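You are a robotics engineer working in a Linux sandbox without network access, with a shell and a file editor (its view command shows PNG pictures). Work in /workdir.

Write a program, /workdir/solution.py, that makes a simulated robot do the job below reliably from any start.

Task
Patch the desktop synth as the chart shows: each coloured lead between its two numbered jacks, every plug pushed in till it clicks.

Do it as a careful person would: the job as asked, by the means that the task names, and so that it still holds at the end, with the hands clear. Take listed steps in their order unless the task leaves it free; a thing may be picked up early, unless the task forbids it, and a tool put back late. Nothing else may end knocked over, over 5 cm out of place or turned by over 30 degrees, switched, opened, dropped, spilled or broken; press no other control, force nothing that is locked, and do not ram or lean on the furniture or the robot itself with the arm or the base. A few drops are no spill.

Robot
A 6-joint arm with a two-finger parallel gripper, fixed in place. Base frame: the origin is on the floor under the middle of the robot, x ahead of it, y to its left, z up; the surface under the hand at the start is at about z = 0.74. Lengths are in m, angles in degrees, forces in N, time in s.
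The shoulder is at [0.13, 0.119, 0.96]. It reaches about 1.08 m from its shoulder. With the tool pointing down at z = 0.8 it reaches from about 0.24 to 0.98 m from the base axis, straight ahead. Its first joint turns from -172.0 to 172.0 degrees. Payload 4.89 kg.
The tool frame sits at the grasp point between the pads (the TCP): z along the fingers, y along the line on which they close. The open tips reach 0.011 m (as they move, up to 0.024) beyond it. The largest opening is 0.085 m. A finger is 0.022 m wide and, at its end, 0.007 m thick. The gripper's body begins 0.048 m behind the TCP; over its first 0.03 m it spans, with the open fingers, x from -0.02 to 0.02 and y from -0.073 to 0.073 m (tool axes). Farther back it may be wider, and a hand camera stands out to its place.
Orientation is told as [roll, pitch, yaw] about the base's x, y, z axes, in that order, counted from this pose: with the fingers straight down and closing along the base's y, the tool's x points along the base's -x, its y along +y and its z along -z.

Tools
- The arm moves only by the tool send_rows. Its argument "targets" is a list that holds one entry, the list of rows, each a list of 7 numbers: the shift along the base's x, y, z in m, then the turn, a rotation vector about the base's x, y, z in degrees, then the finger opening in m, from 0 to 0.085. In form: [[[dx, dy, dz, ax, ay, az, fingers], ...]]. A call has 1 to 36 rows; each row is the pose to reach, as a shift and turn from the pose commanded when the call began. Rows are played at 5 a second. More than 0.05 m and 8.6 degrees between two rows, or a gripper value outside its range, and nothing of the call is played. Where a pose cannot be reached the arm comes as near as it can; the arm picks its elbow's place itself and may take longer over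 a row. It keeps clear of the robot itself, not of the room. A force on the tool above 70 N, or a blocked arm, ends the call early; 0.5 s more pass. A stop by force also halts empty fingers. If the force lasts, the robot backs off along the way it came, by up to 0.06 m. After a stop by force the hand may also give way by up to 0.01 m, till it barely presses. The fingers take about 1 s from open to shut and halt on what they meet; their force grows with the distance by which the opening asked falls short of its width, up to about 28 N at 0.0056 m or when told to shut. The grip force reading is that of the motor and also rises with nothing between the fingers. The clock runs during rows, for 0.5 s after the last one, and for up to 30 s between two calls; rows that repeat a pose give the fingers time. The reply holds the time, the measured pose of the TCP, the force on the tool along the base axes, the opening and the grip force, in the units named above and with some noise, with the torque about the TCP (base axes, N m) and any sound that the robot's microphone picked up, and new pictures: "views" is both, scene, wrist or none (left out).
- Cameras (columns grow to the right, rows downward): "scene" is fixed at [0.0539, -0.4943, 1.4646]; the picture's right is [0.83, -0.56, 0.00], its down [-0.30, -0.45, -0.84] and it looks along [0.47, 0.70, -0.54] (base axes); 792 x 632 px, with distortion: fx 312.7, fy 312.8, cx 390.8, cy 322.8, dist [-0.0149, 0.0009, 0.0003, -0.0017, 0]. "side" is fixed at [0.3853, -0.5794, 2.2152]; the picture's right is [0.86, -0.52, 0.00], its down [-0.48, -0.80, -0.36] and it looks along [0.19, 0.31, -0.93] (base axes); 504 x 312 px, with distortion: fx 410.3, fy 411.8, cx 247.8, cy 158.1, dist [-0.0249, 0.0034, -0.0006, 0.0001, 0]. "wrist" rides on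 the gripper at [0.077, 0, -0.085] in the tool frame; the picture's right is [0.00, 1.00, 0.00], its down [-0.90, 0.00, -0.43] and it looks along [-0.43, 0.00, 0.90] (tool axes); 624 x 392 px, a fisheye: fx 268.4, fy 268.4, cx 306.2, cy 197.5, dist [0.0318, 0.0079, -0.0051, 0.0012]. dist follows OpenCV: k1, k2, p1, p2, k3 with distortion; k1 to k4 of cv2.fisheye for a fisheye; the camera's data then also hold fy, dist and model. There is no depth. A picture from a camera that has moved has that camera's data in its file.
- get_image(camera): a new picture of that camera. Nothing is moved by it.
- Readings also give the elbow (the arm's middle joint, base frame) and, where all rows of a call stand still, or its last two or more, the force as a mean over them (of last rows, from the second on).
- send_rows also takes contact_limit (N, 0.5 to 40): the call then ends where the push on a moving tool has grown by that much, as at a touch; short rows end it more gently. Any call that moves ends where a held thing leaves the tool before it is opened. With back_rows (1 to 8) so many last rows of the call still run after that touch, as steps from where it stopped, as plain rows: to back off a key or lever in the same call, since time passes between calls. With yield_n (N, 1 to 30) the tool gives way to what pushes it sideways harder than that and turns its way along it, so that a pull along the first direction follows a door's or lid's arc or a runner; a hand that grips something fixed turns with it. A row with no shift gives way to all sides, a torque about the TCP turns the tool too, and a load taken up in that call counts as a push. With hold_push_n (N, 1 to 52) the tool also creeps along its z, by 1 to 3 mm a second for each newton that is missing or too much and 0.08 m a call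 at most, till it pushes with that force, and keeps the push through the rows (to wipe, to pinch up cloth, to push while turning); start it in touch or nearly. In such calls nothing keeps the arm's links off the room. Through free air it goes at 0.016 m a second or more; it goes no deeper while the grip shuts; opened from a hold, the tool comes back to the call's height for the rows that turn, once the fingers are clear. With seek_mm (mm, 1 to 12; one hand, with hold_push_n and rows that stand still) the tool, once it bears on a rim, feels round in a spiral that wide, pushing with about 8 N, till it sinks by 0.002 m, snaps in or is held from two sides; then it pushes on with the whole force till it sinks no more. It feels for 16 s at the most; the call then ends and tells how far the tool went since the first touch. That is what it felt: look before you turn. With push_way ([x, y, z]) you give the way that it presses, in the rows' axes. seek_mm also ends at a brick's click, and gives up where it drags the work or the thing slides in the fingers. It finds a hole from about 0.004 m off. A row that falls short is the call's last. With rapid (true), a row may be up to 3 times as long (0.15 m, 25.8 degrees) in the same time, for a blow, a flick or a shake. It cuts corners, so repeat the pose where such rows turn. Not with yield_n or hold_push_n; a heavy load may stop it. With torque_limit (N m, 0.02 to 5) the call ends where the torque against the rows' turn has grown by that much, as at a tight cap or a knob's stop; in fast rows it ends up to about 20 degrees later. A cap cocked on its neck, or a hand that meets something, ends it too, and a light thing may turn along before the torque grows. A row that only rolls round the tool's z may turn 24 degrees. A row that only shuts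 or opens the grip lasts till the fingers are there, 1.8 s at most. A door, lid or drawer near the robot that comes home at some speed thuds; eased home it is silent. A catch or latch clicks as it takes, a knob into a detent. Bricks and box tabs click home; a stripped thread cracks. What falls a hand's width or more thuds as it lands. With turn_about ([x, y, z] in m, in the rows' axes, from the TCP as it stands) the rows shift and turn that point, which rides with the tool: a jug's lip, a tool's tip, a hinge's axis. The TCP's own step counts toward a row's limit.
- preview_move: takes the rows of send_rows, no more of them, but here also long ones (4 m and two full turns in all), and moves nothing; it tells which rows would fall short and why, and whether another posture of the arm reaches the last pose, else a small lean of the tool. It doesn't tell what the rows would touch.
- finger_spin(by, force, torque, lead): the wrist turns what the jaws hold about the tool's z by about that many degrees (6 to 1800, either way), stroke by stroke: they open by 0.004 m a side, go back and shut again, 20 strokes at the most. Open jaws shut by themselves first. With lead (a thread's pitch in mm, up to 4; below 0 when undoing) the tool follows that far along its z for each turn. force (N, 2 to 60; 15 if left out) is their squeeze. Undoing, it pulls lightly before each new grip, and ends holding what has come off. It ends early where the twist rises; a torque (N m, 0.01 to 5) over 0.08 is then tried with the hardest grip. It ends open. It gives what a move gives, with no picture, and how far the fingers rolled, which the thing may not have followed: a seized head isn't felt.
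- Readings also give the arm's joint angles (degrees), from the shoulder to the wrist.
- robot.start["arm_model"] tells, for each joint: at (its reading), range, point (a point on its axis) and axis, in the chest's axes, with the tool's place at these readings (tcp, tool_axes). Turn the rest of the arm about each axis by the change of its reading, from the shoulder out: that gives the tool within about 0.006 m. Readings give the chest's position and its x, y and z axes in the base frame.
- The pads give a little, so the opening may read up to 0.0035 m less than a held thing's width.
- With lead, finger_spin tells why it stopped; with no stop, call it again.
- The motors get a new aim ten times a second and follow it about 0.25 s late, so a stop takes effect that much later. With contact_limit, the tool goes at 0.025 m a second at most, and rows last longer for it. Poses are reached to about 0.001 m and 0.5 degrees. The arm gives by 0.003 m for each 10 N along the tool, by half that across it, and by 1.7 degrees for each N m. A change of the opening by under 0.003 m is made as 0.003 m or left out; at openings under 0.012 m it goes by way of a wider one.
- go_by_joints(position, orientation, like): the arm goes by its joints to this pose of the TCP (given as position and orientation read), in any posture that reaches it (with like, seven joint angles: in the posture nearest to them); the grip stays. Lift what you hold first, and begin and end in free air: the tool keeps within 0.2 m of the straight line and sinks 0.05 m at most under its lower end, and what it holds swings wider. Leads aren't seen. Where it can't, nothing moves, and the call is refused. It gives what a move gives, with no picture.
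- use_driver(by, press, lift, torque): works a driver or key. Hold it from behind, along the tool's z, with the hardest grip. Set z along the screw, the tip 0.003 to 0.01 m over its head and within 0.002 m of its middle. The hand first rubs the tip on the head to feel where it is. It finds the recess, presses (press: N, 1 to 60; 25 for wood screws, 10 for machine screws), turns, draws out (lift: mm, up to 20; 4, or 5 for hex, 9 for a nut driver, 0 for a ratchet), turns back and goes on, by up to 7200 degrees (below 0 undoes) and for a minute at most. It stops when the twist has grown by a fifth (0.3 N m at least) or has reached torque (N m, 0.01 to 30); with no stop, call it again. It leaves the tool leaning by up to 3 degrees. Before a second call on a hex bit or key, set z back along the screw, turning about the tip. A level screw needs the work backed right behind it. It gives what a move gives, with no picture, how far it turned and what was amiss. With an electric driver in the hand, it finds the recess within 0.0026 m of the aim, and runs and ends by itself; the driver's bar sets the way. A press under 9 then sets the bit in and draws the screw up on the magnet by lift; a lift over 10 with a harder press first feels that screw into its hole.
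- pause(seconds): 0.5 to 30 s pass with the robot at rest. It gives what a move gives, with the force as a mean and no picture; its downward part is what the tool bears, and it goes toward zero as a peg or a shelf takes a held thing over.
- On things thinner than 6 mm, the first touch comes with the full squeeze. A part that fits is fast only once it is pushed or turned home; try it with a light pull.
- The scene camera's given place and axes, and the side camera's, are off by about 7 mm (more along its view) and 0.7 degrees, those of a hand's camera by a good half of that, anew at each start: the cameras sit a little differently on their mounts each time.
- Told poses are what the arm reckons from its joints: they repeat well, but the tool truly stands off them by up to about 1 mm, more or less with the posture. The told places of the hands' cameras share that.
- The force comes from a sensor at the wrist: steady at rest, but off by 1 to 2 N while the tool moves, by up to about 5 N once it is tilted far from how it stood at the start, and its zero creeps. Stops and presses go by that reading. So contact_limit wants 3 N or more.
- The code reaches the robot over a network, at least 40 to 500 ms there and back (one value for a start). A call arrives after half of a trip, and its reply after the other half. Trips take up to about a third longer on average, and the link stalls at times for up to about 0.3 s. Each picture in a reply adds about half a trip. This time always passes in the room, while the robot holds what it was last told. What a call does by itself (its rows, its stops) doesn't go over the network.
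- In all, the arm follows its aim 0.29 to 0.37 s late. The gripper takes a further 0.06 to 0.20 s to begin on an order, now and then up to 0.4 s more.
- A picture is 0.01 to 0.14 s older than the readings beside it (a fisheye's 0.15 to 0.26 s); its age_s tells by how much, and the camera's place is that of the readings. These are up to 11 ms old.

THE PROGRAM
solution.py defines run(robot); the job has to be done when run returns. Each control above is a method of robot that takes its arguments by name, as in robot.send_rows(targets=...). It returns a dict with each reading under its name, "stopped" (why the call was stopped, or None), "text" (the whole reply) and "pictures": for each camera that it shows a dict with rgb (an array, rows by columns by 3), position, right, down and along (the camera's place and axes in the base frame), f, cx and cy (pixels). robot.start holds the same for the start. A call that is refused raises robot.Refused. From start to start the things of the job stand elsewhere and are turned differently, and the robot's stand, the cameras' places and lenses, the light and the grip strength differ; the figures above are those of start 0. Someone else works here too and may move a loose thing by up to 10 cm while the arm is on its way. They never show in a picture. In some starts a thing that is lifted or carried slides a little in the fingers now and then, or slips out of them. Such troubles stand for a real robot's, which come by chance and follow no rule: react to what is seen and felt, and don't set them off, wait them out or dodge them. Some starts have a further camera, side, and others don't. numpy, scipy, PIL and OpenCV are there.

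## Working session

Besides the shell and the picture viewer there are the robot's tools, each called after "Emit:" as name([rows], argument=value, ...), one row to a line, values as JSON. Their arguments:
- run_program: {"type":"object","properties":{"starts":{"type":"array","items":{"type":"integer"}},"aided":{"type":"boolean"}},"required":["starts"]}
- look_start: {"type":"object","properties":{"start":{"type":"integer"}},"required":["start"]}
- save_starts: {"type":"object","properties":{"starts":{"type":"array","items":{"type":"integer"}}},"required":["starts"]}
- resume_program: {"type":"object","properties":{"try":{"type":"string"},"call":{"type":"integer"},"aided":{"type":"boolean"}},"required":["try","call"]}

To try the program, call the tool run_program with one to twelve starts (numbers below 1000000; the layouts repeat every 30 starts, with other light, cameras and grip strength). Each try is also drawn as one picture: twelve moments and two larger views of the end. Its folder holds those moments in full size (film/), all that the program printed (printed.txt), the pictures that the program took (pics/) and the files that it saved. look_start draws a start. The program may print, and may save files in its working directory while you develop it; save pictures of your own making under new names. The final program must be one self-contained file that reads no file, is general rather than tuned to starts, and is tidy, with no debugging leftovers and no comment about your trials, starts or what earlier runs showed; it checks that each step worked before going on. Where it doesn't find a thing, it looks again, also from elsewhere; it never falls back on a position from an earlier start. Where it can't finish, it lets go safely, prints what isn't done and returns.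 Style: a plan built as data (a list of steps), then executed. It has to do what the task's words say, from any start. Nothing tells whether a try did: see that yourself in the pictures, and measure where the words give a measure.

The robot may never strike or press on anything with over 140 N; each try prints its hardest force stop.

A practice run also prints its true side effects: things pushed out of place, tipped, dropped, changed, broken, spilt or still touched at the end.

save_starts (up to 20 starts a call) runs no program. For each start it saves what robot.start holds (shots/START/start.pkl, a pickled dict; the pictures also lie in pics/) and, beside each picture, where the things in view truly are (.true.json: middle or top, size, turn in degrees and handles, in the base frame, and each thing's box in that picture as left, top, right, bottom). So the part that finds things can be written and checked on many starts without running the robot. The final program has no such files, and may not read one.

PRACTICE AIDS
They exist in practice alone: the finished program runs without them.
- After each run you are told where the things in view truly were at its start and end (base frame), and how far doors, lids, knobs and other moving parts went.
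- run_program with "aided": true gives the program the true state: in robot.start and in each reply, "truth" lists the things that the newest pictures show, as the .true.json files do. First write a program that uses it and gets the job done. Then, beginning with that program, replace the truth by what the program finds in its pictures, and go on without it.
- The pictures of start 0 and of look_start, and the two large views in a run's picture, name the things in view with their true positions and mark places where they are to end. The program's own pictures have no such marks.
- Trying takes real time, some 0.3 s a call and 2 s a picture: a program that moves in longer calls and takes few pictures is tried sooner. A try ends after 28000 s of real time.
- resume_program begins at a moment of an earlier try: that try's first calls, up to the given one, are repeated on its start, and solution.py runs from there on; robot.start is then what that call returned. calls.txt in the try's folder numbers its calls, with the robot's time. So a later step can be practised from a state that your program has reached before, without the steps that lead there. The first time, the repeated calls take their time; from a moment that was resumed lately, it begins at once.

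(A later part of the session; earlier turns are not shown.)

```bash
cd /workdir && cat src/3_view.py src/4_plugs.py src/5_chart.py
```

```text
# ---------------------------------------------------------------- pictures

class View:
    """A picture with its camera model; `fix` is a shift and turn that mend the camera's mount."""

    def __init__(self, picture, fix=np.zeros(6)):
        self.rgb = picture["rgb"]
        self.fisheye = picture.get("model") == "fisheye"
        self.dist = np.asarray(picture["dist"], float)
        self.focal = np.array([picture["f"], picture["fy"]])
        self.middle = np.array([picture["cx"], picture["cy"]])
        self.told_place = np.asarray(picture["position"], float)
        told = np.stack([picture["right"], picture["down"], picture["along"]], 1)
        self.told_axes = Rotation.from_matrix(told).as_matrix()
        self.mend(fix)

    def mend(self, fix):
        self.place = self.told_place + self.told_axes @ fix[:3]
        self.axes = self.told_axes @ Rotation.from_rotvec(fix[3:]).as_matrix()
        return self

    def project(self, points):
        local, k = (np.asarray(points, float) - self.place) @ self.axes, self.dist
        radius = np.hypot(local[..., 0], local[..., 1]) + 1e-12
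        angle = np.arctan2(radius, local[..., 2])
        if self.fisheye:
            q = angle * angle
            bent = angle * (1 + q * (k[0] + q * (k[1] + q * (k[2] + q * k[3]))))
        else:
            slope = np.tan(np.minimum(angle, 1.2))
            q = slope * slope
            bent = slope * (1 + q * (k[0] + q * (k[1] + q * k[4])))
        return local[..., :2] * (bent / radius)[..., None] * self.focal + self.middle

    def onto(self, pixels, point, normal):
        """Where the rays of the wrist camera's pixels meet a plane."""
        flat, k = (np.asarray(pixels, float) - self.middle) / self.focal, self.dist
        angle = radius = np.hypot(flat[..., 0], flat[..., 1]) + 1e-12
        for _ in range(6):
            q = angle * angle
            angle = radius / (1 + q * (k[0] + q * (k[1] + q * (k[2] + q * k[3]))))
        rays = np.concatenate([flat * (np.sin(angle) / radius)[..., None],
                               np.cos(angle)[..., None]], -1) @ self.axes.T
        return self.place + rays * ((point - self.place) @ normal / (rays @ normal))[..., None]

    def sample(self, points, image=None, how=cv2.INTER_LINEAR):
        pixels = self.project(points).astype(np.float32)
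        return cv2.remap(self.rgb if image is None else image, pixels[..., 0], pixels[..., 1], how)

    def clear(self):
        """The part of the picture that neither the lens's rim nor the hand hides."""
        row, column = np.indices(self.rgb.shape[:2]) - self.middle[::-1, None, None]
        hidden = (row > 20) | (np.hypot(row, column) > 1.14 * self.focal[0])
        return np.uint8(~(hidden & self.fisheye))


def grid(origin, across, down, across_range, down_range, size):
    a, b = np.meshgrid(np.arange(*across_range, size), np.arange(*down_range, size))
    return origin + a[..., None] * across + b[..., None] * down


def peaks(score, least, apart):
    """The local maxima of a map, to a fraction of a cell."""
    tops = (score >= cv2.dilate(score, np.ones((apart, apart), np.uint8))) & (score > least)
    y, x = np.nonzero(tops[1:-1, 1:-1])
    y, x = y + 1, x + 1

    def offset(before, after):
        return 0.5 * (before - after) / np.minimum(before - 2 * score[y, x] + after, -1e-9)

    return np.stack([x + offset(score[y, x - 1], score[y, x + 1]),
                     y + offset(score[y - 1, x], score[y + 1, x])], 1)


def ring_score(image, size, rings, blur):
    """How well the surroundings of each cell correlate with a pattern of rings."""
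    outer = rings[-1][0]
    line = np.arange(-int(outer / size), int(outer / size) + 1) * size
    radius = np.hypot(*np.meshgrid(line, line))
    pattern = np.full(radius.shape, rings[-1][1], np.float32)
    for edge, value in rings[::-1]:
        pattern += (value - pattern) * np.clip((edge - radius) / size + 0.5, 0, 1)
    pattern = cv2.GaussianBlur(pattern, (0, 0), blur / size)
    weight = (radius <= outer).astype(np.float32) / (radius <= outer).sum()
    pattern -= (pattern * weight).sum()
    mean, square = cv2.filter2D(image, -1, weight), cv2.filter2D(image * image, -1, weight)
    spread = (np.maximum(square - mean * mean, 0) + 4) * (pattern * pattern * weight).sum()
    return cv2.filter2D(image, -1, pattern * weight) / np.sqrt(spread)


def find_row(points, along, pitch, slack):
    """The ends of a row of JACKS evenly spaced points, or None."""
    best, ends = 0.72 * JACKS, None
    share = np.linspace(0, 1, JACKS)[:, None]
    for first in points:
        length = np.linalg.norm(points - first, axis=1)
        fits = np.abs(length / (JACKS - 1) / pitch - 1) < slack
        for last in points[fits & ((points - first) @ along > 0.96 * length)]:
            row = first + share * (last - first)
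            miss = np.linalg.norm(row[:, None] - points, axis=2).min(1) / pitch
            score = np.clip(1 - (miss / 0.15) ** 2, 0, 1).sum()
            if score > best:
                best, ends = score, (first, last)
    return ends


# ---------------------------------------------------------------- the synth

class Synth:
    """The synth's frame in the robot's."""

    def __init__(self, origin, yaw):
        self.origin, self.yaw, self.axes = np.array(origin, float), yaw, turn("z", yaw)
        self.inward, self.left = self.axes[:, 0], self.axes[:, 1]

    def point(self, u, v, h):
        return self.origin + self.axes @ [u, v, h]

    def local(self, points):
        return (points - self.origin) @ self.axes

    def pose(self, u, v, h, heading=0.0, tilt=TILT, roll=0.0):
        return np.r_[self.point(u, v, h), self.yaw + heading, tilt, roll]

    def jacks(self):
        return self.origin + jack_v(np.arange(1, JACKS + 1))[:, None] * self.left

    def ground(self, points):
        """The height of what lies under each point."""
        u, v, _ = np.moveaxis(self.local(points), -1, 0)
        over = [(us[0] < u) & (u < us[1]) & (vs[0] < v) & (v < vs[1])
                for us, vs in ((SYNTH_U, SYNTH_V), (BOARD_U, BOARD_V))]
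        return self.origin[2] + np.select(over, [TOP_H, BOARD_H], BENCH_H)

    def shows(self, point, eye):
        """Whether a point can be seen past the synth."""
        ray = np.linspace(point, eye, 40)
        return bool(np.all(ray[:, 2] > self.ground(ray)))


def jack_v(jack):
    return ((JACKS + 1) / 2 - jack) * PITCH


def guess_synth(views):
    """The likeliest place of the synth and its score: the top is a long dark strip on the bench."""
    size, reach = 0.008, 1.2
    top = grid((BENCH_Z - BENCH_H + TOP_H) * UP, direction(0), direction(90),
               (-reach, reach), (-reach, reach), size)
    layers = []
    for view in views:
        red = np.log(cv2.GaussianBlur(view.rgb[..., 0].astype(np.float32), (0, 0), 1.0) + 12)
        rays = top - view.place
        seen = view.sample(top, view.clear(), cv2.INTER_NEAREST) * (
            rays @ view.axes[:, 2] > 0.42 * np.linalg.norm(rays, axis=-1))
        red = view.sample(top, red)
        layers.append(np.dstack([red * seen, red * red * seen, seen]).astype(np.float32))

    def patch(layer, wide, long, du, dv):
        total, square, share = np.roll(layer[wide, long], (-dv, -du), (0, 1)).transpose(2, 0, 1)
        mean = total / np.maximum(share, 1e-3)
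        return mean, np.sqrt(np.maximum(square / np.maximum(share, 1e-3) - mean ** 2, 0)), share

    us, vs, guesses = np.arange(0.2, 1.0, size), np.arange(-0.85, 0.85, size), []
    for yaw in range(-180, 180, 3):
        axes = turn("z", yaw)[:2, :2]
        warp = np.c_[axes, (axes @ [us[0], vs[0]] + reach) / size]
        votes = 0
        for layer in layers:
            turned = cv2.warpAffine(layer, warp, (len(us), len(vs)),
                                    flags=cv2.INTER_LINEAR | cv2.WARP_INVERSE_MAP)
            boxes = {box: cv2.blur(turned, box) for box in ((9, 11), (3, 11), (9, 3))}
            score = 0
            for dv in (-22, -11, 0, 11, 22):
                dark, spread, share = patch(boxes, 9, 11, 0, dv)
                behind, _, behind_share = patch(boxes, 3, 11, 8, dv)
                before, _, before_share = patch(boxes, 3, 11, -9, dv)
                contrast = np.minimum(behind, before + 0.3) - dark - spread * (dv != 0) - 0.2
                score += share * np.minimum(behind_share, before_share) * contrast.clip(-0.4, 0.8)
                if abs(dv) == 22:
                    beyond, _, beyond_share = patch(boxes, 9, 3, 0, 32 * np.sign(dv))
                    score += share * beyond_share * (beyond - dark - spread - 0.2).clip(-0.4, 0.6)
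            votes += np.maximum(score, 0)
        votes[np.abs(vs) > 0.55] = votes[:, :12] = votes[:, -12:] = 0
        row, column = np.unravel_index(np.argmax(votes), votes.shape)
        origin = np.r_[axes @ [us[column] - 0.043, vs[row]], BENCH_Z - BENCH_H]
        guesses.append((Synth(origin, yaw), votes[row, column]))
    return max(guesses, key=lambda guess: guess[1])


def jack_marks(view, origin, left, reach, least):
    """The pixels at which things like jacks show on the panel's plane."""
    size = 0.0007
    half = (JACKS * PITCH / 2 + reach, 0.015 + reach)
    points = grid(origin, left, UP, (-half[0], half[0]), (-half[1], half[1]), size)
    image = view.sample(points, view.rgb[..., :2].astype(np.float32).mean(2), cv2.INTER_CUBIC)
    spots = peaks(ring_score(image, size, JACK_RINGS, 0.0008), least, 15) * size
    return view.project(points[0, 0] + spots[:, :1] * left + spots[:, 1:] * UP)


def spot_synth(view, guess):
    """The synth's place from its row of jacks in one picture, or None."""
    marks = [jack_marks(view, guess.point(u, 0, 0), guess.left, 0.07, 0.5)
             for u in np.linspace(-0.036, 0.036, 5)]
    ends = find_row(view.onto(np.concatenate(marks), guess.origin, UP), -guess.left, PITCH, 0.2)
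    if ends is None:
        return None
    first, last = ends
    scale = PITCH * (JACKS - 1) / np.linalg.norm(first - last)
    origin = view.place + scale * ((first + last) / 2 - view.place)
    return Synth(origin, wrap(bearing(first - last) - 90, guess.yaw))


def match_jacks(view, synth, reach):
    """The indices of the jacks that show within reach of their places, and their pixels."""
    marks = jack_marks(view, synth.origin, synth.left, reach, 0.6)
    if not len(marks):
        return np.zeros(0, int), marks
    points = view.onto(marks, synth.origin, synth.inward)
    miss = np.linalg.norm(synth.jacks()[:, None] - points, axis=2)
    found = miss.min(1) < reach
    return np.nonzero(found)[0], marks[miss.argmin(1)[found]]


def calibrate(views, synth, height=None):
    """The wrist camera's mount and the synth's place that fit the jacks in all views, or None.

    `height` is that of the jacks, where it has been felt.
    """
    state = np.r_[np.zeros(6), synth.origin, np.radians(synth.yaw), np.zeros(3 * len(views))]

    def errors(state):
        jacks = Synth(state[6:9], np.degrees(state[9])).jacks()
        pixels = [(view.mend(state[:6]).project(jacks[which] + play) - marks).ravel() / 0.2
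                  for view, (which, marks), play in zip(views, seen, state[10:].reshape(-1, 3))]
        felt = [] if height is None else [(state[8] - height) / 0.0002]
        return np.r_[(*pixels, felt, state[:3] / 0.004, state[3:6] / 0.007, state[10:] / 0.0002)]

    for reach in (0.014, 0.004):
        seen = [match_jacks(view.mend(state[:6]), synth, reach) for view in views]
        fit = least_squares(errors, state, loss="soft_l1", f_scale=2, x_scale=0.001)
        state = fit.x
        synth = Synth(state[6:9], np.degrees(state[9]))
    if min(len(which) for which, _ in seen) < 3 or np.median(np.abs(fit.fun)) > 1.5:
        return None
    return state[:6], synth


# ---------------------------------------------------------------- the plugs

@dataclass
class Plug:
    place: np.ndarray  # the spot on its axis where it is to be held
    yaw: float  # the way its pin points
    match: float = 0.0

    @property
    def axis(self):
        return direction(self.yaw)


def log_colours(rgb):
    """Each pixel's red and blue against its green, and its brightness, as logarithms."""
    logs = np.log(cv2.GaussianBlur(rgb.astype(np.float32), (0, 0), 0.7) + 6)
    return np.dstack([logs[..., 0] - logs[..., 1], logs[..., 2] - logs[..., 1], logs.mean(2)])


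def tint(view, colour):
    """How much each pixel has of a lead's colour, from 0 for the bench's wood to about 1."""
    logs, clear = log_colours(view.rgb), view.clear()
    lit, wood = logs[(logs[..., 2] > 3.5) & (clear > 0)], np.array([*WOOD, 0.0])
    for share in (0.5, 0.35, 0.25):
        apart = np.hypot(*((lit - wood)[:, :2] * [1.5, 1]).T)
        wood = np.median(lit[apart <= np.quantile(apart, share)], axis=0)
    logs, hue = logs - wood, np.array(HUES[colour])
    along = logs[..., :2] @ hue / (hue @ hue)
    across = logs[..., :2] @ [-hue[1], hue[0]] / np.linalg.norm(hue)
    leeway = 0.12 + 0.3 * np.linalg.norm(hue) * along.clip(0, 2)
    pure = np.exp(-(across / leeway) ** 4) * ((logs[..., 2] + 2.0) / 0.5).clip(0, 1)
    if colour == "white":
        pure *= (3 - along).clip(0, 1) * ((logs[..., 2] + 0.7) / 0.4).clip(0, 1)
    return np.float32(along.clip(0, 1.1) * pure * clear)


class Sighting:
    """One colour in one picture, to be compared with a plug's outline up to a place along it."""

    CELL = 0.001

    def __init__(self, view, colour, front=0.066):
        self.view, self.tint = view, tint(view, colour)
        self.parts = [(METAL_PROFILE, 0.8 * (colour == "white")), (BODY_PROFILE, 1.0)]
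        self.along = np.arange(-0.030, front, self.CELL)[:, None]
        self.across = np.arange(-14, 15) * self.CELL

    def outline(self, plug):
        """What the tint round a plug should look like from the camera."""
        offset = plug.place - self.view.place
        distance = np.linalg.norm(np.cross(offset, plug.axis))
        pattern = np.zeros((len(self.along), len(self.across)), np.float32)
        for profile, share in self.parts:
            places, radii = np.transpose(profile)
            discs = np.arange(places[0], places[-1] + 1e-6, self.CELL / 2)
            slant = np.maximum(np.abs(discs + offset @ plug.axis) / distance, 0.06)
            half = np.interp(discs, places, radii) ** 2 - ((self.along - discs) / slant) ** 2
            half = np.sqrt(half.max(1, keepdims=True).clip(0))
            inside = ((half - np.abs(self.across)) / self.CELL + 0.5).clip(0, 1) * (half > 0)
            pattern += (share - pattern) * inside
        pixel = np.linalg.norm(offset) / self.view.focal[0]
        pattern = cv2.GaussianBlur(pattern, (0, 0), 1.1 * pixel / self.CELL)
        return (pattern - pattern.mean()) / pattern.std()

    def match(self, plug, outline):
        """How well the picture shows that outline at a plug, up to 1."""
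        side = np.cross(plug.axis, plug.place - self.view.place)
        side /= np.linalg.norm(side)
        seen = self.view.sample(
            plug.place + self.along[..., None] * plug.axis + self.across[:, None] * side, self.tint)
        return (seen * outline).mean() / np.sqrt(seen.var() + 0.003)

    def fit(self, plug, *ways):
        """Move a plug to its best match; each way is a small shift and a turn that it may make."""
        def moved(steps):
            change = steps @ np.array(ways)
            return Plug(plug.place + change[:3], plug.yaw + change[3])

        outline, simplex = self.outline(plug), np.eye(len(ways) + 1)[:, 1:]
        best = minimize(lambda steps: -self.match(moved(steps), outline), simplex[0],
                        method="Nelder-Mead", options={"initial_simplex": simplex, "xatol": 0.04})
        return replace(moved(best.x), match=-best.fun)

    def cable(self, plug):
        """How plainly a cable runs on from a plug's back, from 0 to 1."""
        fan = direction(plug.yaw + 180 + np.arange(-50, 51.0), np.zeros(101)).T
        arcs = plug.place - 0.014 * plug.axis + np.arange(0.02, 0.055, 0.005)[:, None, None] * fan
        return min(np.median(self.view.sample(arcs, self.tint).max(1)) / 0.6, 1)

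    def loose_plugs(self, synth):
        """The plugs that seem to lie on the bench, the board or the synth."""
        size = 0.002
        floor = grid(synth.origin, synth.inward, synth.left, BENCH_U, BENCH_V, size)
        floor[..., 2] = synth.ground(floor) + RADIUS
        near = np.linalg.norm(floor - self.view.place, axis=-1) < 0.45
        image = self.view.sample(floor, self.tint) * near
        narrow, wide = (cv2.GaussianBlur(image, (0, 0), blur / size) for blur in (0.005, 0.012))
        column, row = peaks(narrow - wide, 0.08, 9).round().astype(int).T
        order = np.argsort((wide - narrow)[row, column])
        barrels = [spot for spot in floor[row, column][order] if synth.shows(spot, self.view.place)]
        plugs = []
        for barrel in barrels[:12]:
            tries = [Plug(barrel - 0.007 * direction(yaw), yaw) for yaw in range(0, 360, 12)]
            best = np.argmax([self.match(plug, self.outline(plug)) for plug in tries])
            fits = [self.fit(tries[k], [0.002, 0, 0, 0], [0, 0.002, 0, 0], [0, 0, 0, 4])
                    for k in (best, best - len(tries) // 2)]
            fits = [replace(plug, match=plug.match - 0.1 + 0.1 * self.cable(plug)) for plug in fits]
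            plugs.append(max(fits, key=lambda plug: plug.match))
        return sorted(plugs, key=lambda plug: -plug.match)

    def seated_plug(self, synth, jack):
        """How far the plug in a jack stands out from its seat, and how well it shows."""
        seat = synth.point(-COLLAR, jack_v(jack), 0)
        tries = [Plug(seat - gap * synth.inward, synth.yaw) for gap in np.arange(0, 0.025, 0.003)]
        best = max(tries, key=lambda plug: self.match(plug, self.outline(plug)))
        plug = self.fit(best, [*(0.001 * synth.inward), 0], [*(0.0005 * synth.left), 0])
        return (seat - plug.place) @ synth.inward, plug.match


# ---------------------------------------------------------------- the chart

def name_dot(logs):
    """The lead that a dot stands for, from its log colours against the strip's; None if black."""
    colour = min(HUES, key=lambda name: np.linalg.norm(logs[:2] + HUES["white"] - HUES[name]))
    return None if colour == "white" and logs[2] < -0.3 else colour


def read_dots(view, synth):
    """Each lead's two jacks by the chart's row of coloured dots; empty if it can't be read."""
    size = 0.001
    for yaw in synth.yaw + np.array(sorted(range(-24, 25, 2), key=abs)):
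        sheet = view.sample(grid(synth.point(*CHART_ROW), direction(yaw - 90), direction(yaw, 75),
                                 (-0.3, 0.3), (-0.1, 0.1), size))
        score = np.max([ring_score(np.float32(layer), size, rings, size)
                        for layer in cv2.split(sheet) for rings in CHART_DOTS], axis=0)
        ends = find_row(peaks(score, 0.55, 11), np.array([1, 0]), CHART_PITCH / size, 0.35)
        if ends is None:
            continue
        column, row = np.linspace(*ends, 2 * JACKS - 1).round().astype(int).T
        logs = cv2.blur(log_colours(sheet), (3, 3))[row, column]
        chart = {}
        for jack, dot in enumerate(logs[::2] - np.median(logs[1::2], axis=0), 1):
            chart.setdefault(name_dot(dot), []).append(jack)
        chart.pop(None, None)
        if len(chart) == len(HUES) and all(len(jacks) == 2 for jacks in chart.values()):
            return chart
    return {}
```

```bash
cd /workdir && sed -n 40,150p runs/012_start46/log.txt | cut -c1-230; cat runs/012_start46/printed.txt
```

```text
32 t=83.2 insert.push_home.withdraw  [-31.6 145.   26. ] -0.4 8.2 -18.0 F [-1.   0.4 -0.9] w 0.022     
===== confirm red 3
33 t=85.5 confirm.inspect  [ 18.  135.9 124.7] 0.1 0.2 0.0 F [-0.1  0.9 -0.1] w 0.022     PIC
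   gap 3 11.7 0.9 TRUE [([-16, 135, 1], -2, 1)]
34 t=87.7 confirm.regrip  [-41.5 148.3  38.1] -0.2 10.1 -18.0 F [-0.   0.2 -0.4] w 0.022     
35 t=90.3 confirm.regrip cont [-34.8 135.5  -0.4] -0.2 10.1 -18.0 F [-0.5  0.4 -0.3] w 0.022     red off [0.2 0.5 0.8] yaw -1 rise 1 
36 t=92.2 confirm.regrip.grip  [-34.8 136.1  -0.6] 0.1 10.0 -17.9 F [-0.8  0.7 -0.4] w 0.0132     red off [0.3 1.3 0.9] yaw -3 rise 1 
37 t=94.6 confirm.push_home cont [-29.5 135.4  -2.1] 0.2 8.1 -18.0 F [-1.1 -0.7  0.1] w 0.0132 STOP in row 8: the force on the tool changed by as much a    red off [-5.   2.   2.5] yaw -3 rise 1 
38 t=95.5 confirm.push_home  [-29.5 135.4  -2.1] 0.2 8.1 -18.0 F [-0.6 -0.5  0.1] w 0.0132     red off [-5.   1.   2.5] yaw -3 rise 1 
39 t=97.1 confirm.push_home.withdraw.grip  [-29.6 135.4  -2.1] -0.3 8.1 -18.0 F [-0.7  0.4 -0.4] w 0.022     red off [-5.   0.6  2.8] yaw -1 rise 0 
40 t=98.4 confirm.push_home.withdraw  [-33.8 145.   25.6] -0.3 8.1 -18.0 F [ 0.1  0.4 -0.2] w 0.022     
41 t=100.7 confirm.inspect  [ 17.2 135.7 125. ] -0.2 0.2 0.1 F [-0.2  0.6 -0.1] w 0.022     PIC
   gap 3 12.0 0.91 TRUE [([-16, 135, 1], -2, 0)]
42 t=102.9 confirm.regrip  [-42.2 148.8  37.3] -0.0 9.9 -18.1 F [-0.1  0.4 -0.6] w 0.022     
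43 t=105.5 confirm.regrip cont [-34.1 136.4   0.1] 0.1 9.9 -18.1 F [-1.  -0.1  0.1] w 0.022     red off [-0.4 -0.4  0.6] yaw -2 rise 0 
44 t=107.2 confirm.regrip.grip  [-34.3 136.1   0.1] 0.2 9.8 -18.1 F [-0.8 -0.2  0.1] w 0.0132     red off [-0.3  1.2  0.3] yaw -3 rise 1 
45 t=109.5 confirm.push_home cont [-29.3 135.6  -1.9] 0.1 8.1 -18.2 F [-29.7  -3.4   1.4] w 0.0132     red off [-5.2  1.7  2.3] yaw -3 rise 1 
46 t=111.5 confirm.push_home cont [-17.1 135.4  -2.2] 0.4 9.0 -18.3 F [-27.2  -3.8  -0.2] w 0.0127     red off [-15.4   2.    2.5] yaw -3 rise 1 
47 t=112.6 confirm.push_home cont [-17.  135.4  -2.3] 0.4 9.1 -18.3 F [-24.2  -1.5   1.5] w 0.0127     red off [-15.6   2.    2.6] yaw -3 rise 1 
48 t=113.5 confirm.push_home  [-16.9 135.3  -2.3] 0.4 9.4 -18.2 F [-1.7 -2.1 -0.6] w 0.0132     red off [-15.7   2.1   2.6] yaw -3 rise 1 
49 t=115.2 confirm.push_home.withdraw.grip  [-16.7 135.9  -0. ] -0.0 10.3 -18.1 F [-2.8 -0.9 -2. ] w 0.0215     red off [-15.8   1.1   0.7] yaw -2 rise 0 
50 t=116.6 confirm.push_home.withdraw  [-21.8 145.3  27.9] -0.1 10.2 -18.1 F [-0.8  0.  -0.6] w 0.0215     red off [-10.8  -8.3 -27.2] yaw -1 rise 0 
51 t=118.9 confirm.inspect  [ 17.4 136.  125.1] -0.2 -0.1 0.1 F [-0.3  0.5 -0.1] w 0.0215     PIC
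   gap 3 10.2 0.91 TRUE [([-14, 136, 1], -2, 0)]
52 t=121.1 confirm.regrip  [-40.4 149.1  37.1] -0.1 9.8 -17.9 F [-0.   0.4 -0.6] w 0.0215     
53 t=123.7 confirm.regrip cont [-33.  135.9   0.1] 0.4 10.1 -18.2 F [-1.   0.5 -0.1] w 0.0215     red off [0.5 1.1 0.6] yaw -2 rise 0 
54 t=125.4 confirm.regrip.grip  [-32.9 136.2  -0. ] 0.7 10.0 -18.2 F [-0.7  1.6 -0.2] w 0.0132     red off [0.4 0.8 0.4] yaw -2 rise 1 
55 t=127.5 confirm.push_home cont [-28.3 135.7  -1.7] 0.1 8.3 -18.1 F [-28.5   0.5   2.5] w 0.0132     red off [-3.3  1.6  2.1] yaw -3 rise 1 
56 t=129.3 confirm.push_home cont [-18.3 135.5  -2.3] 0.1 8.4 -18.2 F [-24.3  -1.8  -0.2] w 0.0132     red off [-13.2   1.8   2.7] yaw -3 rise 1 
57 t=130.4 confirm.push_home cont [-18.3 135.5  -2.3] 0.2 8.5 -18.2 F [-24.6  -1.7  -0.2] w 0.0132     red off [-13.2   1.8   2.7] yaw -3 rise 1 
58 t=132.2 confirm.push_home  [-18.3 135.5  -2.1] 0.5 9.4 -18.0 F [-1.1  2.4 -6. ] w 0.0132     red off [-13.3   1.6   2.4] yaw -2 rise 1 
59 t=135.6 confirm.push_home.withdraw.grip  [-18.1 135.2  -3.9] -0.2 9.9 -17.9 F [-1.1  0.6 -0.2] w 0.022     red off [-13.5   0.4   4.5] yaw -0 rise 0 
60 t=136.9 confirm.push_home.withdraw  [-23.7 144.8  28.1] -0.2 10.0 -17.9 F [-1.1  0.7 -0.5] w 0.022     
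61 t=139.2 confirm.inspect  [ 17.2 135.7 127.1] -0.0 0.1 0.0 F [-0.3  1.   0.1] w 0.022     PIC
   gap 3 9.2 0.91 TRUE [([-13, 135, 1], -1, 0)]
62 t=141.4 confirm.regrip  [-39.3 148.3  39.1] -0.0 9.9 -18.1 F [-0.2  0.8 -0.3] w 0.022     
63 t=144.0 confirm.regrip cont [-32.6 136.4   0.3] -0.0 9.9 -18.1 F [-1.  -0.5 -0.2] w 0.022     red off [ 1.1 -0.7  0.4] yaw -0 rise 0 
64 t=145.7 confirm.regrip.grip  [-32.7 136.4   0.2] 0.3 9.8 -18.1 F [-1.1 -0.4 -0.1] w 0.0132     red off [1.2 0.6 0.5] yaw -2 rise 0 
65 t=147.9 confirm.push_home cont [-27.9 135.9  -1.4] 0.1 8.5 -18.0 F [-27.4  -0.5   2.7] w 0.0132     red off [-3.6  1.5  1.8] yaw -3 rise 1 
66 t=149.6 confirm.push_home cont [-18.5 135.6  -2.2] 0.2 8.5 -18.1 F [-27.2  -2.4   0.6] w 0.0132     red off [-13.1   1.7   2.6] yaw -3 rise 1 
67 t=150.7 confirm.push_home cont [-18.5 135.6  -2.2] 0.2 8.5 -18.1 F [-25.   -2.7   0.5] w 0.0132     red off [-13.1   1.7   2.6] yaw -3 rise 1 
68 t=151.7 confirm.push_home  [-18.5 135.6  -2.3] 0.4 9.3 -18.1 F [-2.3 -2.  -0.6] w 0.0132     red off [-13.    1.8   2.6] yaw -3 rise 1 
69 t=153.4 confirm.push_home.withdraw.grip  [-17.9 136.1  -0.2] -0.1 10.0 -18.0 F [-1.1  0.1 -1.7] w 0.022     red off [-13.6   0.6   0.9] yaw -0 rise 0 
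70 t=154.7 confirm.push_home.withdraw  [-23.4 145.5  27.8] -0.1 10.1 -18.0 F [-0.6  0.  -1. ] w 0.022     
71 t=157.0 confirm.inspect  [ 17.5 136.2 125.7] -0.4 0.2 0.1 F [-0.3  0.9 -0.2] w 0.022     PIC
   gap 3 9.0 0.91 TRUE [([-13, 136, 1], -1, 0)]
72 t=159.3 confirm.regrip  [-39.  148.3  37.4] -0.2 10.1 -17.8 F [ 0.   0.3 -0.5] w 0.022     
73 t=161.8 confirm.regrip cont [-31.8 136.5   0.1] -0.1 10.1 -17.8 F [-0.7  0.2  0.4] w 0.022     red off [0.2 0.2 0.5] yaw -0 rise 0 
74 t=163.5 confirm.regrip.grip  [-31.9 136.4   0.1] 0.5 10.0 -17.9 F [-0.9 -0.5  0.1] w 0.0132     red off [0.3 0.6 0.2] yaw -2 rise 1 
75 t=165.7 confirm.push_home cont [-27.6 135.9  -1.6] 0.1 8.5 -18.2 F [-25.1  -0.4   3.5] w 0.0132     red off [-3.9  1.4  2. ] yaw -3 rise 1 
76 t=167.4 confirm.push_home cont [-20.6 135.4  -2.3] 0.2 8.1 -18.3 F [-30.4  -2.4   0.7] w 0.0132     red off [-10.9   1.9   2.7] yaw -3 rise 1 
77 t=168.5 confirm.push_home cont [-19.  135.3  -2.4] 0.2 8.1 -18.3 F [-31.2  -2.    1.5] w 0.0132     red off [-12.5   2.1   2.8] yaw -3 rise 1 
78 t=170.4 confirm.push_home  [-18.9 135.2  -2.3] 0.5 9.2 -18.0 F [-1.1  1.9 -6.1] w 0.0132     red off [-12.6   1.9   2.6] yaw -2 rise 1 
79 t=173.7 confirm.push_home.withdraw.grip  [-18.9 135.2  -3.9] -0.1 10.1 -18.3 F [-1.4  0.4 -0.5] w 0.0215     red off [-12.7   0.4   4.6] yaw -0 rise 0 
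80 t=175.0 confirm.push_home.withdraw  [-24.  145.   27.8] -0.1 10.1 -18.3 F [-0.7  0.2 -0.2] w 0.022     
===== unplug red 3
81 t=177.3 confirm.unplug.inspect  [ 17.4 135.8 126.6] -0.1 0.1 -0.1 F [-0.7  0.9  0. ] w 0.022     PIC
   gap 3 9.2 0.92 TRUE [([-13, 135, 1], -1, 0)]
82 t=179.6 confirm.unplug.regrip  [-39.2 148.5  38.2] 0.1 9.9 -17.7 F [-0.2  0.4 -0.4] w 0.0215     
83 t=182.1 confirm.unplug.regrip cont [-32.2 135.9   0.6] 0.1 10.1 -18.0 F [-0.9  0.6 -0.5] w 0.0215     red off [ 0.6 -0.3  0.1] yaw -1 rise 0 
84 t=183.8 confirm.unplug.regrip.grip  [-32.  136.2   0.5] 0.5 10.1 -18.0 F [-0.9  1.5 -0.2] w 0.0132     red off [0.5 0.7 0.2] yaw -2 rise 0 
85 t=187.4 confirm.unplug cont [-72.6 136.   -0. ] -0.0 9.9 -18.2 F [-0.2  0.7  0.4] w 0.0132     red off [ 1.  -0.3  0.7] yaw -2 rise 0 
86 t=188.5 confirm.unplug  [-73.3 136.9  25.5] -0.0 9.8 -18.2 F [-0.6 -0.2 -1. ] w 0.0127     red off [ 0.7 -0.2  0.2] yaw -2 rise 0 
!! SETBACK the red plug does not click in jack 3
===== let_go red
87 t=191.4 let_go.touch_down  [-110.2  256.9   -2.2] -50.4 9.9 -0.1 F [-0.8  0.4  0.3] w 0.0132     red off [ 0.3  0.1 -0.1] yaw 1 rise 0 
88 t=193.9 let_go.touch_down cont [-110.3  256.8  -45.4] -50.3 9.8 -0.2 F [-0.8  0.1  0.7] w 0.0127     red off [ 1.1 -0.4  0.1] yaw 1 rise 0 
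89 t=196.1 let_go.touch_down cont [-110.   256.7  -52.7] -50.3 9.8 -0.2 F [0.1 0.5 1. ] w 0.0127 STOP in row 8: the force on the tool changed by as much a    red off [0.1 0.1 0.4] yaw 1 rise 0 
90 t=197.0 let_go.touch_down  [-110.   256.6  -52.7] -49.8 9.8 -0.2 F [-0.3  0.8  0.4] w 0.0127     red off [-0.   0.1  0.4] yaw 0 rise 0 
91 t=198.7 let_go.withdraw.grip  [-110.   256.6  -52.7] -49.8 10.3 -0.1 F [-0.4  0.5  0.5] w 0.022     red off [ 1.2 -3.4  2.4] yaw 13 rise -6 
92 t=200.1 let_go.withdraw  [-113.3  260.6  -22.3] -49.9 10.0 0.0 F [-0.9  0.6 -0.3] w 0.022     
===== pick red 1
93 t=203.2 pick.search  [-99.5 257.  125.2] -0.1 -0.0 0.2 F [-0.4  0.6  0.4] w 0.028     PIC
   seen ['[-82 315 -53] -14 m0.93', '[-83 315 -53] -14 m0.93', '[-114  251  -53] -26 m0.93', '[-207  300  -53] 155 m0.60'] TRUE [([-64, 310, -53], -13, 0), ([-98, 241, -52], -28, -7)]
94 t=205.6 pick.look_closer  [-83.  315.5  27.2] -13.9 10.0 0.1 F [0.4 0.8 0.4] w 0.028     PIC
   seen ['[-83 316 -53] -14 m0.93', '[-114  250  -53] -24 m0.92', '[-185  295  -53] 145 m0.66', '[-185  295  -53] 145 m0.66', '[-168  348  -53] 154 m0.64'] TRUE [([-64, 310, -53], -13, 0), ([-98, 241, -52], -28, -7)]
   take [-83 316 -53] -14 m0.93 [10.  0.]
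95 t=207.1 pick.touch_down  [-83.1 315.5  -3.6] -13.9 10.0 0.1 F [-0.2  0.6  0.7] w 0.028     
96 t=209.5 pick.touch_down cont [-82.8 315.7 -45.9] -13.9 10.0 0.1 F [0.  0.3 1. ] w 0.028     red off [ 0.6 -1.6 -7.4] yaw 1 rise 0 
97 t=211.8 pick.touch_down cont [-82.6 315.7 -53.4] -13.9 10.0 0.1 F [0.  0.1 0.1] w 0.028 STOP in row 8: the force on the tool changed by as much a    red off [ 0.4 -1.6  0.1] yaw 1 rise 0 
98 t=212.7 pick.touch_down  [-82.6 315.7 -53.4] -14.4 10.0 0.1 F [0.  0.3 0.2] w 0.028     red off [ 0.4 -1.6  0.1] yaw 2 rise 0 
99 t=214.4 pick.grip  [-82.6 316.  -52.9] -14.4 9.8 -0.1 F [-0.   0.6  1. ] w 0.0127     red off [ 0.3 -0.5  0.6] yaw 1 rise 0 
100 t=215.5 pick  [-83.1 315.6 -28. ] -14.3 9.8 -0.2 F [ 0.5  0.5 -0.4] w 0.0127     red off [ 0.6 -0.1  0.7] yaw 1 rise 0 
===== lay_out red 1 1
101 t=219.9 lay_out  [-75.4 315.6 360.2] -0.2 10.1 -0.1 F [ 0.   0.7 -0.1] w 0.0127     red off [0.5 0.1 0.5] yaw 1 rise 0 
102 t=223.4 lay_out  [-75.2 443.6 360.2] -60.2 10.0 -0.1 F [-0.1 -0.2 -0.6] w 0.0132     red off [0.6 0.4 0.5] yaw 1 rise 0 
103 t=225.1 lay_out  [-75.7 443.7 289.7] -60.2 10.0 -0.1 F [-0.3  0.2 -0.6] w 0.0132     red off [ 0.4 -0.1 -0. ] yaw 1 rise 0 
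104 t=227.5 lay_out  [-75.3 423.9 240.1] -60.2 10.0 0.0 F [-0.1  1.3 -0.1] w 0.0127     red off [0.7 0.2 0.6] yaw 1 rise 0 
105 t=231.6 lay_out  [-75.  203.7  60.1] -60.1 10.0 -0.1 F [-0.7  0.3  0.5] w 0.0127     red off [0.5 0.  0.6] yaw 1 rise 0 
===== insert red 1
106 t=234.3 insert  [-77.5 204.   40.1] -0.0 10.0 -0.2 F [-0.4  0.4  1.1] w 0.0127     red off [ 0.5 -0.3  0.6] yaw 0 rise 0 
107 t=236.3 insert.find_hole  [-61.3 204.1  -0.8] -0.1 10.0 -0.2 F [-0.3  0.3  0.3] w 0.0127     red off [0.3 0.8 0.5] yaw -0 rise 0 
108 t=240.0 insert.find_hole cont [-40.  203.7   0.3] -0.1 9.9 -0.2 F [-4.3 -0.7  1. ] w 0.0127     red off [1.1 0.  0.4] yaw -0 rise 0 
   hole [ 0.  -0.4  0.3] above -0.0
109 t=242.7 insert.push_home cont [-21.5 203.5   0.3] -0.0 9.6 -0.2 F [-9.5 -0.3  2. ] w 0.0127   HEARD snap  red off [ 0.6 -0.3  0.4] yaw 0 rise 0 
110 t=243.7 insert.push_home  [-21.5 203.5   0.1] -0.0 9.9 -0.2 F [-0.7 -0.1 -0.5] w 0.0127     red off [ 0.6 -0.3  0.3] yaw 0 rise 1 
111 t=245.2 insert.push_home.withdraw.grip  [-21.5 203.5   0.1] -0.0 9.9 -0.2 F [-0.5  0.2  0. ] w 0.022     red off [ 0.6 -0.3  0.3] yaw 0 rise 1 
112 t=246.5 insert.push_home.withdraw  [-26.8 203.3  29.6] -0.0 9.9 -0.2 F [-0.6  0.5 -0.4] w 0.022     
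===== confirm red 1
113 t=248.7 confirm.inspect  [ 17.5 204.1 125.1] -0.1 0.1 0.3 F [-0.2  0.7  0.2] w 0.022     PIC
   gap 1 -2.3 0.9 TRUE [([-2, 203, 1], 0, 1)]
===== pick red
114 t=250.9 pick.search  [-70.3 393.6 125.4] -0.1 -0.2 -0.0 F [-0.5  1.2  0. ] w 0.028     PIC
   seen ['[-121  335  -53] 90 m0.94', '[ -7 175 -38] -2 m0.93', '[ -8 175 -38] -2 m0.93', '[-167  203  -53] -105 m0.60'] TRUE [([-2, 203, 1], 0, 1), ([-122, 352, -53], -90, 0)]
115 t=255.5 pick.look_closer  [-121.3  335.5   27.2] 90.5 10.1 -0.0 F [0.7 0.6 0.4] w 0.028     PIC
   seen ['[-123  334  -53] 90 m0.97', '[-150  241  -53] -114 m0.64', '[-150  241  -53] -115 m0.64'] TRUE [([-2, 203, 1], 0, 1), ([-122, 352, -53], -90, 0)]
   take [-123  334  -53] 90 m0.97 [10.  0.]
116 t=256.7 pick.touch_down  [-122.9  334.1   -2.4] 90.0 10.1 0.0 F [-0.4  0.   0.4] w 0.028     
117 t=259.2 pick.touch_down cont [-122.7  334.2  -46.1] 90.0 10.1 -0.1 F [0.8 0.2 0.6] w 0.028     red off [-0.7 -1.2 -7.2] yaw 0 rise 0 
118 t=261.4 pick.touch_down cont [-122.3  334.2  -53.6] 90.0 10.1 -0.1 F [-0.4  0.3  1.3] w 0.028 STOP in row 8: the force on the tool changed by as much a    red off [-0.7 -0.8  0.3] yaw 0 rise 0 
119 t=262.3 pick.touch_down  [-122.4  334.2  -53.5] 90.0 10.1 -0.1 F [-0.5  0.5  0.7] w 0.028     red off [-0.7 -0.9  0.2] yaw 0 rise 0 
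Setback: the red plug does not click in jack 3.
```

```bash
cd /workdir && sed -n 150,185p runs/012_start46/log.txt | cut -c1-230; echo ...; grep -n "gap" runs/012_start46/log.txt | cut -c1-200; sed -n 20,40p runs/012_start46/log.txt | cut -c1-230; ls runs/012_start46 | head -100 | tr '\n' ' '
```

```text
119 t=262.3 pick.touch_down  [-122.4  334.2  -53.5] 90.0 10.1 -0.1 F [-0.5  0.5  0.7] w 0.028     red off [-0.7 -0.9  0.2] yaw 0 rise 0 
120 t=264.1 pick.grip  [-122.3  334.1  -52.8] 90.0 10.1 -0.1 F [0.  0.4 2.3] w 0.0132     red off [-0.6  0.5 -0.5] yaw -0 rise 0 
121 t=265.2 pick  [-123.   334.1  -28.2] 90.0 10.1 -0.1 F [-0.3  0.7  0.1] w 0.0132     red off [-0.6  0.8 -0.1] yaw -0 rise 0 
===== insert red 3
122 t=269.6 insert  [-77.6 136.1  40.7] -0.0 10.0 -17.9 F [-0.9  0.9  0. ] w 0.0127     red off [-0.8  0.9 -0.1] yaw -6 rise 0 
123 t=271.5 insert.find_hole  [-61.8 135.6   0. ] -0.0 9.9 -17.8 F [-0.1  0.6  0.1] w 0.0127     red off [-0.7  1.3 -0.3] yaw -6 rise 0 
124 t=275.3 insert.find_hole cont [-39.8 137.3   0.4] 0.3 9.8 -17.7 F [-4.3  5.   0.5] w 0.0127     red off [-0.6  1.4  0.3] yaw -7 rise 0 
   hole [ 0.   1.5 -0. ] above 0.3
125 t=278.0 insert.push_home cont [-27.6 136.4  -1.5] -0.3 8.3 -18.1 F [-27.3  -5.    2.4] w 0.0132     red off [-6.3  5.1  2.5] yaw -15 rise -1 
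126 t=279.7 insert.push_home cont [-17.6 136.6  -2.1] -0.1 8.3 -18.0 F [-27.6  -3.6  -0.1] w 0.0132     red off [-12.4   5.6   3.2] yaw -14 rise -1 
127 t=280.9 insert.push_home cont [-17.6 136.6  -2.1] -0.1 8.3 -18.0 F [-27.2  -3.6  -0.1] w 0.0132     red off [-12.4   5.6   3.2] yaw -14 rise -1 
128 t=281.8 insert.push_home  [-17.5 136.6  -2.2] 0.2 9.3 -18.0 F [-0.4 -3.7 -5.7] w 0.0132     red off [-12.3   6.    3.2] yaw -16 rise -1 
129 t=283.7 insert.push_home.withdraw.grip  [-17.5 136.5  -2.2] 0.3 9.2 -18.0 F [-1.3  0.5  0. ] w 0.022     red off [-12.9   3.2   2.9] yaw -7 rise 0 
130 t=285.1 insert.push_home.withdraw  [-22.6 146.8  28.4] 0.3 9.9 -18.0 F [-1.   0.5 -0.7] w 0.022     
===== confirm red 3
131 t=287.4 confirm.inspect  [ 16.7 136.8 126.2] -0.1 0.3 -0.1 F [-0.5  0.7  0.1] w 0.022     PIC
   gap 3 6.1 0.89 TRUE [([-12, 137, 1], 173, 0)]
132 t=289.6 confirm.regrip  [-36.4 148.5  38.3] -0.1 10.1 -17.9 F [-0.2  0.9  0. ] w 0.022     
133 t=292.1 confirm.regrip cont [-29.  136.7   0.2] -0.1 10.1 -17.9 F [-0.8  0.7  0.1] w 0.022     red off [-1.5  2.9  0.5] yaw -6 rise 0 
134 t=293.9 confirm.regrip.grip  [-29.1 137.3   0. ] 0.3 10.0 -17.8 F [-0.7  2.4  0.1] w 0.0132     red off [-1.3  2.7  0.7] yaw -8 rise 0 
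135 t=295.8 confirm.push_home cont [-27.  136.8  -0.5] 0.1 8.7 -17.8 F [-23.8   3.9   4.7] w 0.0132     red off [-1.6  5.7  1.6] yaw -19 rise -1 
136 t=297.5 confirm.push_home cont [-20.8 136.4  -2.1] 0.1 8.2 -17.9 F [-29.9   2.2   1.3] w 0.0132     red off [-6.6  7.7  3.2] yaw -21 rise -1 
137 t=298.7 confirm.push_home cont [-19.7 136.2  -2.3] 0.1 8.2 -17.9 F [-30.3   1.9   1. ] w 0.0132     red off [-7.6  7.9  3.4] yaw -21 rise -1 
138 t=299.6 confirm.push_home  [-19.6 136.1  -2.5] 0.4 9.2 -17.8 F [-1.6  3.3 -0.1] w 0.0132     red off [-7.9  7.5  2.5] yaw -19 rise -1 
139 t=301.1 confirm.push_home.withdraw.grip  [-18.9 135.7  -0.3] -0.0 10.3 -18.1 F [-1.2  1.1 -0.7] w 0.022     red off [-10.6   1.9   1. ] yaw -4 rise 0 
140 t=302.4 confirm.push_home.withdraw  [-24.7 145.   28.5] -0.0 10.3 -18.1 F [-0.9  0.4  0.3] w 0.022     
141 t=304.9 confirm.inspect  [ 17.1 135.7 125.9] -0.3 -0.1 0.1 F [-0.6  1.  -0.1] w 0.022     PIC
   gap 3 2.3 0.9 TRUE [([-11, 136, 1], 176, 0)]
142 t=307.2 confirm.regrip  [-31.9 148.3  37.5] 0.2 10.0 -18.1 F [-0.2  0.5  0.4] w 0.022     
143 t=309.7 confirm.regrip cont [-25.8 135.9  -0.1] 0.2 10.0 -18.1 F [-1.6  1.4  0.4] w 0.022     red off [-3.7  1.7  0.8] yaw -4 rise 0 
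144 t=311.4 confirm.regrip.grip  [-25.6 136.8  -0.3] 0.4 9.8 -17.9 F [-2.4  2.7  0.9] w 0.0132     red off [-3.8  2.8  1. ] yaw -7 rise 0 
145 t=313.0 confirm.push_home cont [-25.6 136.9  -0.2] 0.3 9.1 -17.8 F [-19.7   5.1   5.3] w 0.0132     red off [-3.9  2.7  0.9] yaw -7 rise 0 
146 t=314.5 confirm.push_home cont [-20.7 136.4  -1.9] 0.1 8.3 -17.9 F [-24.2   3.4   1.3] w 0.0132     red off [-6.8  7.4  3. ] yaw -20 rise -1 
147 t=315.6 confirm.push_home cont [-20.6 136.5  -1.8] 0.1 8.2 -18.0 F [-29.3   2.2   2. ] w 0.0132     red off [-6.9  7.3  2.9] yaw -20 rise -1 
148 t=316.6 confirm.push_home  [-20.6 136.3  -2. ] 0.4 9.0 -17.9 F [-2.2  3.3  0. ] w 0.0132     red off [-6.9  7.2  3. ] yaw -19 rise -1 
149 t=318.3 confirm.push_home.withdraw.grip  [-19.5 135.8   0.2] -0.1 10.1 -18.2 F [-1.2  1.1 -0.9] w 0.022     red off [-9.1  1.1  0.5] yaw -1 rise 0 
...
43:   gap 3 11.7 0.9 TRUE [([-16, 135, 1], -2, 1)]
52:   gap 3 12.0 0.91 TRUE [([-16, 135, 1], -2, 0)]
63:   gap 3 10.2 0.91 TRUE [([-14, 136, 1], -2, 0)]
74:   gap 3 9.2 0.91 TRUE [([-13, 135, 1], -1, 0)]
85:   gap 3 9.0 0.91 TRUE [([-13, 136, 1], -1, 0)]
97:   gap 3 9.2 0.92 TRUE [([-13, 135, 1], -1, 0)]
140:   gap 1 -2.3 0.9 TRUE [([-2, 203, 1], 0, 1)]
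166:   gap 3 6.1 0.89 TRUE [([-12, 137, 1], 173, 0)]
177:   gap 3 2.3 0.9 TRUE [([-11, 136, 1], 176, 0)]
188:   gap 3 3.2 0.9 TRUE [([-10, 136, 1], 178, 0)]
199:   gap 3 3.4 0.9 TRUE [([-10, 136, 1], 173, 0)]
210:   gap 3 0.9 0.89 TRUE [([-10, 136, 1], 173, 0)]
240:   gap 6 -2.6 0.9 TRUE [([0, 34, 1], -1, 1)]
266:   gap 4 5.8 0.88 TRUE [([-9, 102, 1], 0, 1)]
277:   gap 4 -4.5 0.9 TRUE [([1, 102, 1], 0, 1)]
308:   gap 5 -3.8 0.97 TRUE [([1, 68, 1], 0, 0)]
333:   gap 8 -3.9 0.95 TRUE [([1, -34, 1], 0, 1)]
366:   gap 9 -3.6 0.95 TRUE [([1, -68, 1], -1, 1)]
391:   gap 11 -3.7 0.95 TRUE [([0, -136, 1], 0, 0)]
421:   gap 10 -2.7 0.98 TRUE [([0, -102, 1], -1, 1)]
445:   gap 13 -2.0 0.97 TRUE [([-1, -204, 1], 0, 0)]
448:   gap 1 -4.3 0.91 TRUE [([1, 204, 1], 0, 0)]
451:   gap 3 1.4 0.89 TRUE [([-10, 136, 1], 172, 1)]
454:   gap 4 -4.2 0.9 TRUE [([1, 102, 1], 0, 0)]
457:   gap 6 -5.7 0.87 TRUE [([0, 34, 1], -1, 0)]
460:   gap 5 -3.9 0.97 TRUE [([1, 68, 1], 0, 0)]
463:   gap 8 -3.8 0.95 TRUE [([1, -34, 1], 0, 0)]
466:   gap 9 -4.1 0.95 TRUE [([1, -68, 1], -1, 0)]
469:   gap 11 -3.6 0.95 TRUE [([1, -136, 1], -1, 0)]
472:   gap 10 -2.2 0.98 TRUE [([0, -102, 1], -1, 0)]
475:   gap 13 -2.1 0.97 TRUE [([-1, -204, 1], 0, 0)]
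15 t=35.1 pick.touch_down cont [235.5 429.2 -38.6] 0.1 9.9 0.0 F [ 0.3 -0.3  0.7] w 0.0275 STOP in row 9: the force on the tool changed by as much a    red off [ 1.6 -1.3  1.3] yaw 0 rise 0 
16 t=36.1 pick.touch_down  [235.5 429.2 -38.6] 0.1 9.9 0.0 F [0.1 0.  0.4] w 0.0275     red off [ 1.6 -1.3  1.3] yaw 0 rise 0 
17 t=37.8 pick.grip  [235.5 429.  -37.9] 0.1 9.9 0.0 F [ 0.3 -0.2  0.8] w 0.014     red off [ 1.6 -0.1  0.6] yaw 0 rise 0 
18 t=38.9 pick  [235.4 428.8 -13.1] 0.1 9.9 0.0 F [-0.3  0.1 -0.8] w 0.014     red off [0.7 0.1 0.8] yaw 0 rise 0 
===== lay_out red 3 1
19 t=43.3 lay_out  [115.2 429.  359.8] 0.1 10.1 0.1 F [ 0.4  0.1 -0.7] w 0.014     red off [ 0.9 -0.   0.9] yaw 0 rise 0 
20 t=46.8 lay_out  [-75.3 375.8 359.6] -60.2 10.1 -0.1 F [ 0.   0.3 -0.7] w 0.014     red off [ 1.3 -0.7  1.1] yaw 1 rise 0 
21 t=48.5 lay_out  [-75.  375.8 289.9] -60.2 10.1 -0.1 F [-0.3  0.4  0.2] w 0.014     red off [ 1.2 -0.9  0.8] yaw 1 rise 0 
22 t=50.9 lay_out  [-74.8 355.9 239.7] -60.2 10.1 -0.1 F [ 0.4  0.6 -0.5] w 0.014     red off [0.7 0.1 1. ] yaw 1 rise 0 
23 t=55.0 lay_out  [-75.3 135.2  59.9] -60.2 10.3 -0.0 F [-0.1  0.3  0.3] w 0.014     red off [1.3 0.7 0.8] yaw -0 rise 0 
===== insert red 3
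24 t=57.7 insert  [-77.2 135.8  40.4] -0.0 10.5 -18.0 F [-0.7  0.1 -0.3] w 0.014     red off [1.6 0.2 1. ] yaw -4 rise 1 
25 t=59.6 insert.find_hole  [-61.3 136.2  -0.5] -0.0 10.5 -18.0 F [-0.7 -0.1 -0.3] w 0.014     red off [0.7 0.7 0.9] yaw -4 rise 1 
26 t=63.7 insert.find_hole cont [-41.4 136.6  -0.3] 0.3 9.8 -17.8 F [-1.4 -0.1 -0.2] w 0.014 STOP in row 15: the force on the tool changed by as much     red off [0.9 0.8 1. ] yaw -3 rise 0 
27 t=64.6 insert.find_hole  [-43.9 136.9  -0.2] 0.2 9.9 -18.0 F [-2.1  2.9 -2.8] w 0.014     red off [1.4 0.5 0.9] yaw -3 rise 0 
28 t=76.6 insert.find_hole hold,seek,push [-36.  136.4   0.6] -0.7 9.0 -16.1 F [-7.8  1.2 -1.5] w 0.0132 STOP in row 6: it sank and bears again, or is held from t    red off [ 0.4 -0.1 -0.3] yaw -2 rise 1 
   hole [-0.   0.2 -0.1] above 0.1
29 t=79.4 insert.push_home cont [-28.  135.7  -1.7] -0.0 8.2 -18.0 F [-1.4 -0.8 -0.3] w 0.0132 STOP in row 9: the force on the tool changed by as much a    red off [-6.5  1.7  2.1] yaw -2 rise 1 
30 t=80.3 insert.push_home  [-28.  135.7  -1.7] 0.1 8.2 -18.0 F [-0.8 -0.9 -0.2] w 0.0132     red off [-6.5  1.7  2.1] yaw -3 rise 1 
31 t=81.8 insert.push_home.withdraw.grip  [-28.1 135.6  -1.7] -0.4 8.2 -18.0 F [-1.1 -0.2 -0.5] w 0.022     red off [-6.5  0.3  2.1] yaw -1 rise 1 
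32 t=83.2 insert.push_home.withdraw  [-31.6 145.   26. ] -0.4 8.2 -18.0 F [-1.   0.4 -0.9] w 0.022     
001.pkl 002.pkl 003.pkl 004.pkl 010.pkl 011.pkl 012.pkl 033.pkl 041.pkl 051.pkl 061.pkl 071.pkl 081.pkl 093.pkl 094.pkl 113.pkl 114.pkl 115.pkl 131.pkl 141.pkl 151.pkl 161.pkl 171.pkl 172.pkl 173.pkl 192.pkl 193.pkl 194.pkl 210.pkl 220.pkl 221.pkl 222.pkl 242.pkl 243.pkl 244.pkl 259.pkl 260.pkl 261.pkl 262.pkl 282.pkl 283.pkl 284.pkl 299.pkl 300.pkl 301.pkl 320.pkl 321.pkl 322.pkl 336.pkl 337.pkl 338.pkl 339.pkl 340.pkl 341.pkl 342.pkl 343.pkl 344.pkl 345.pkl 346.pkl calls.txt film film.png log.txt pics printed.txt solution.py 
```

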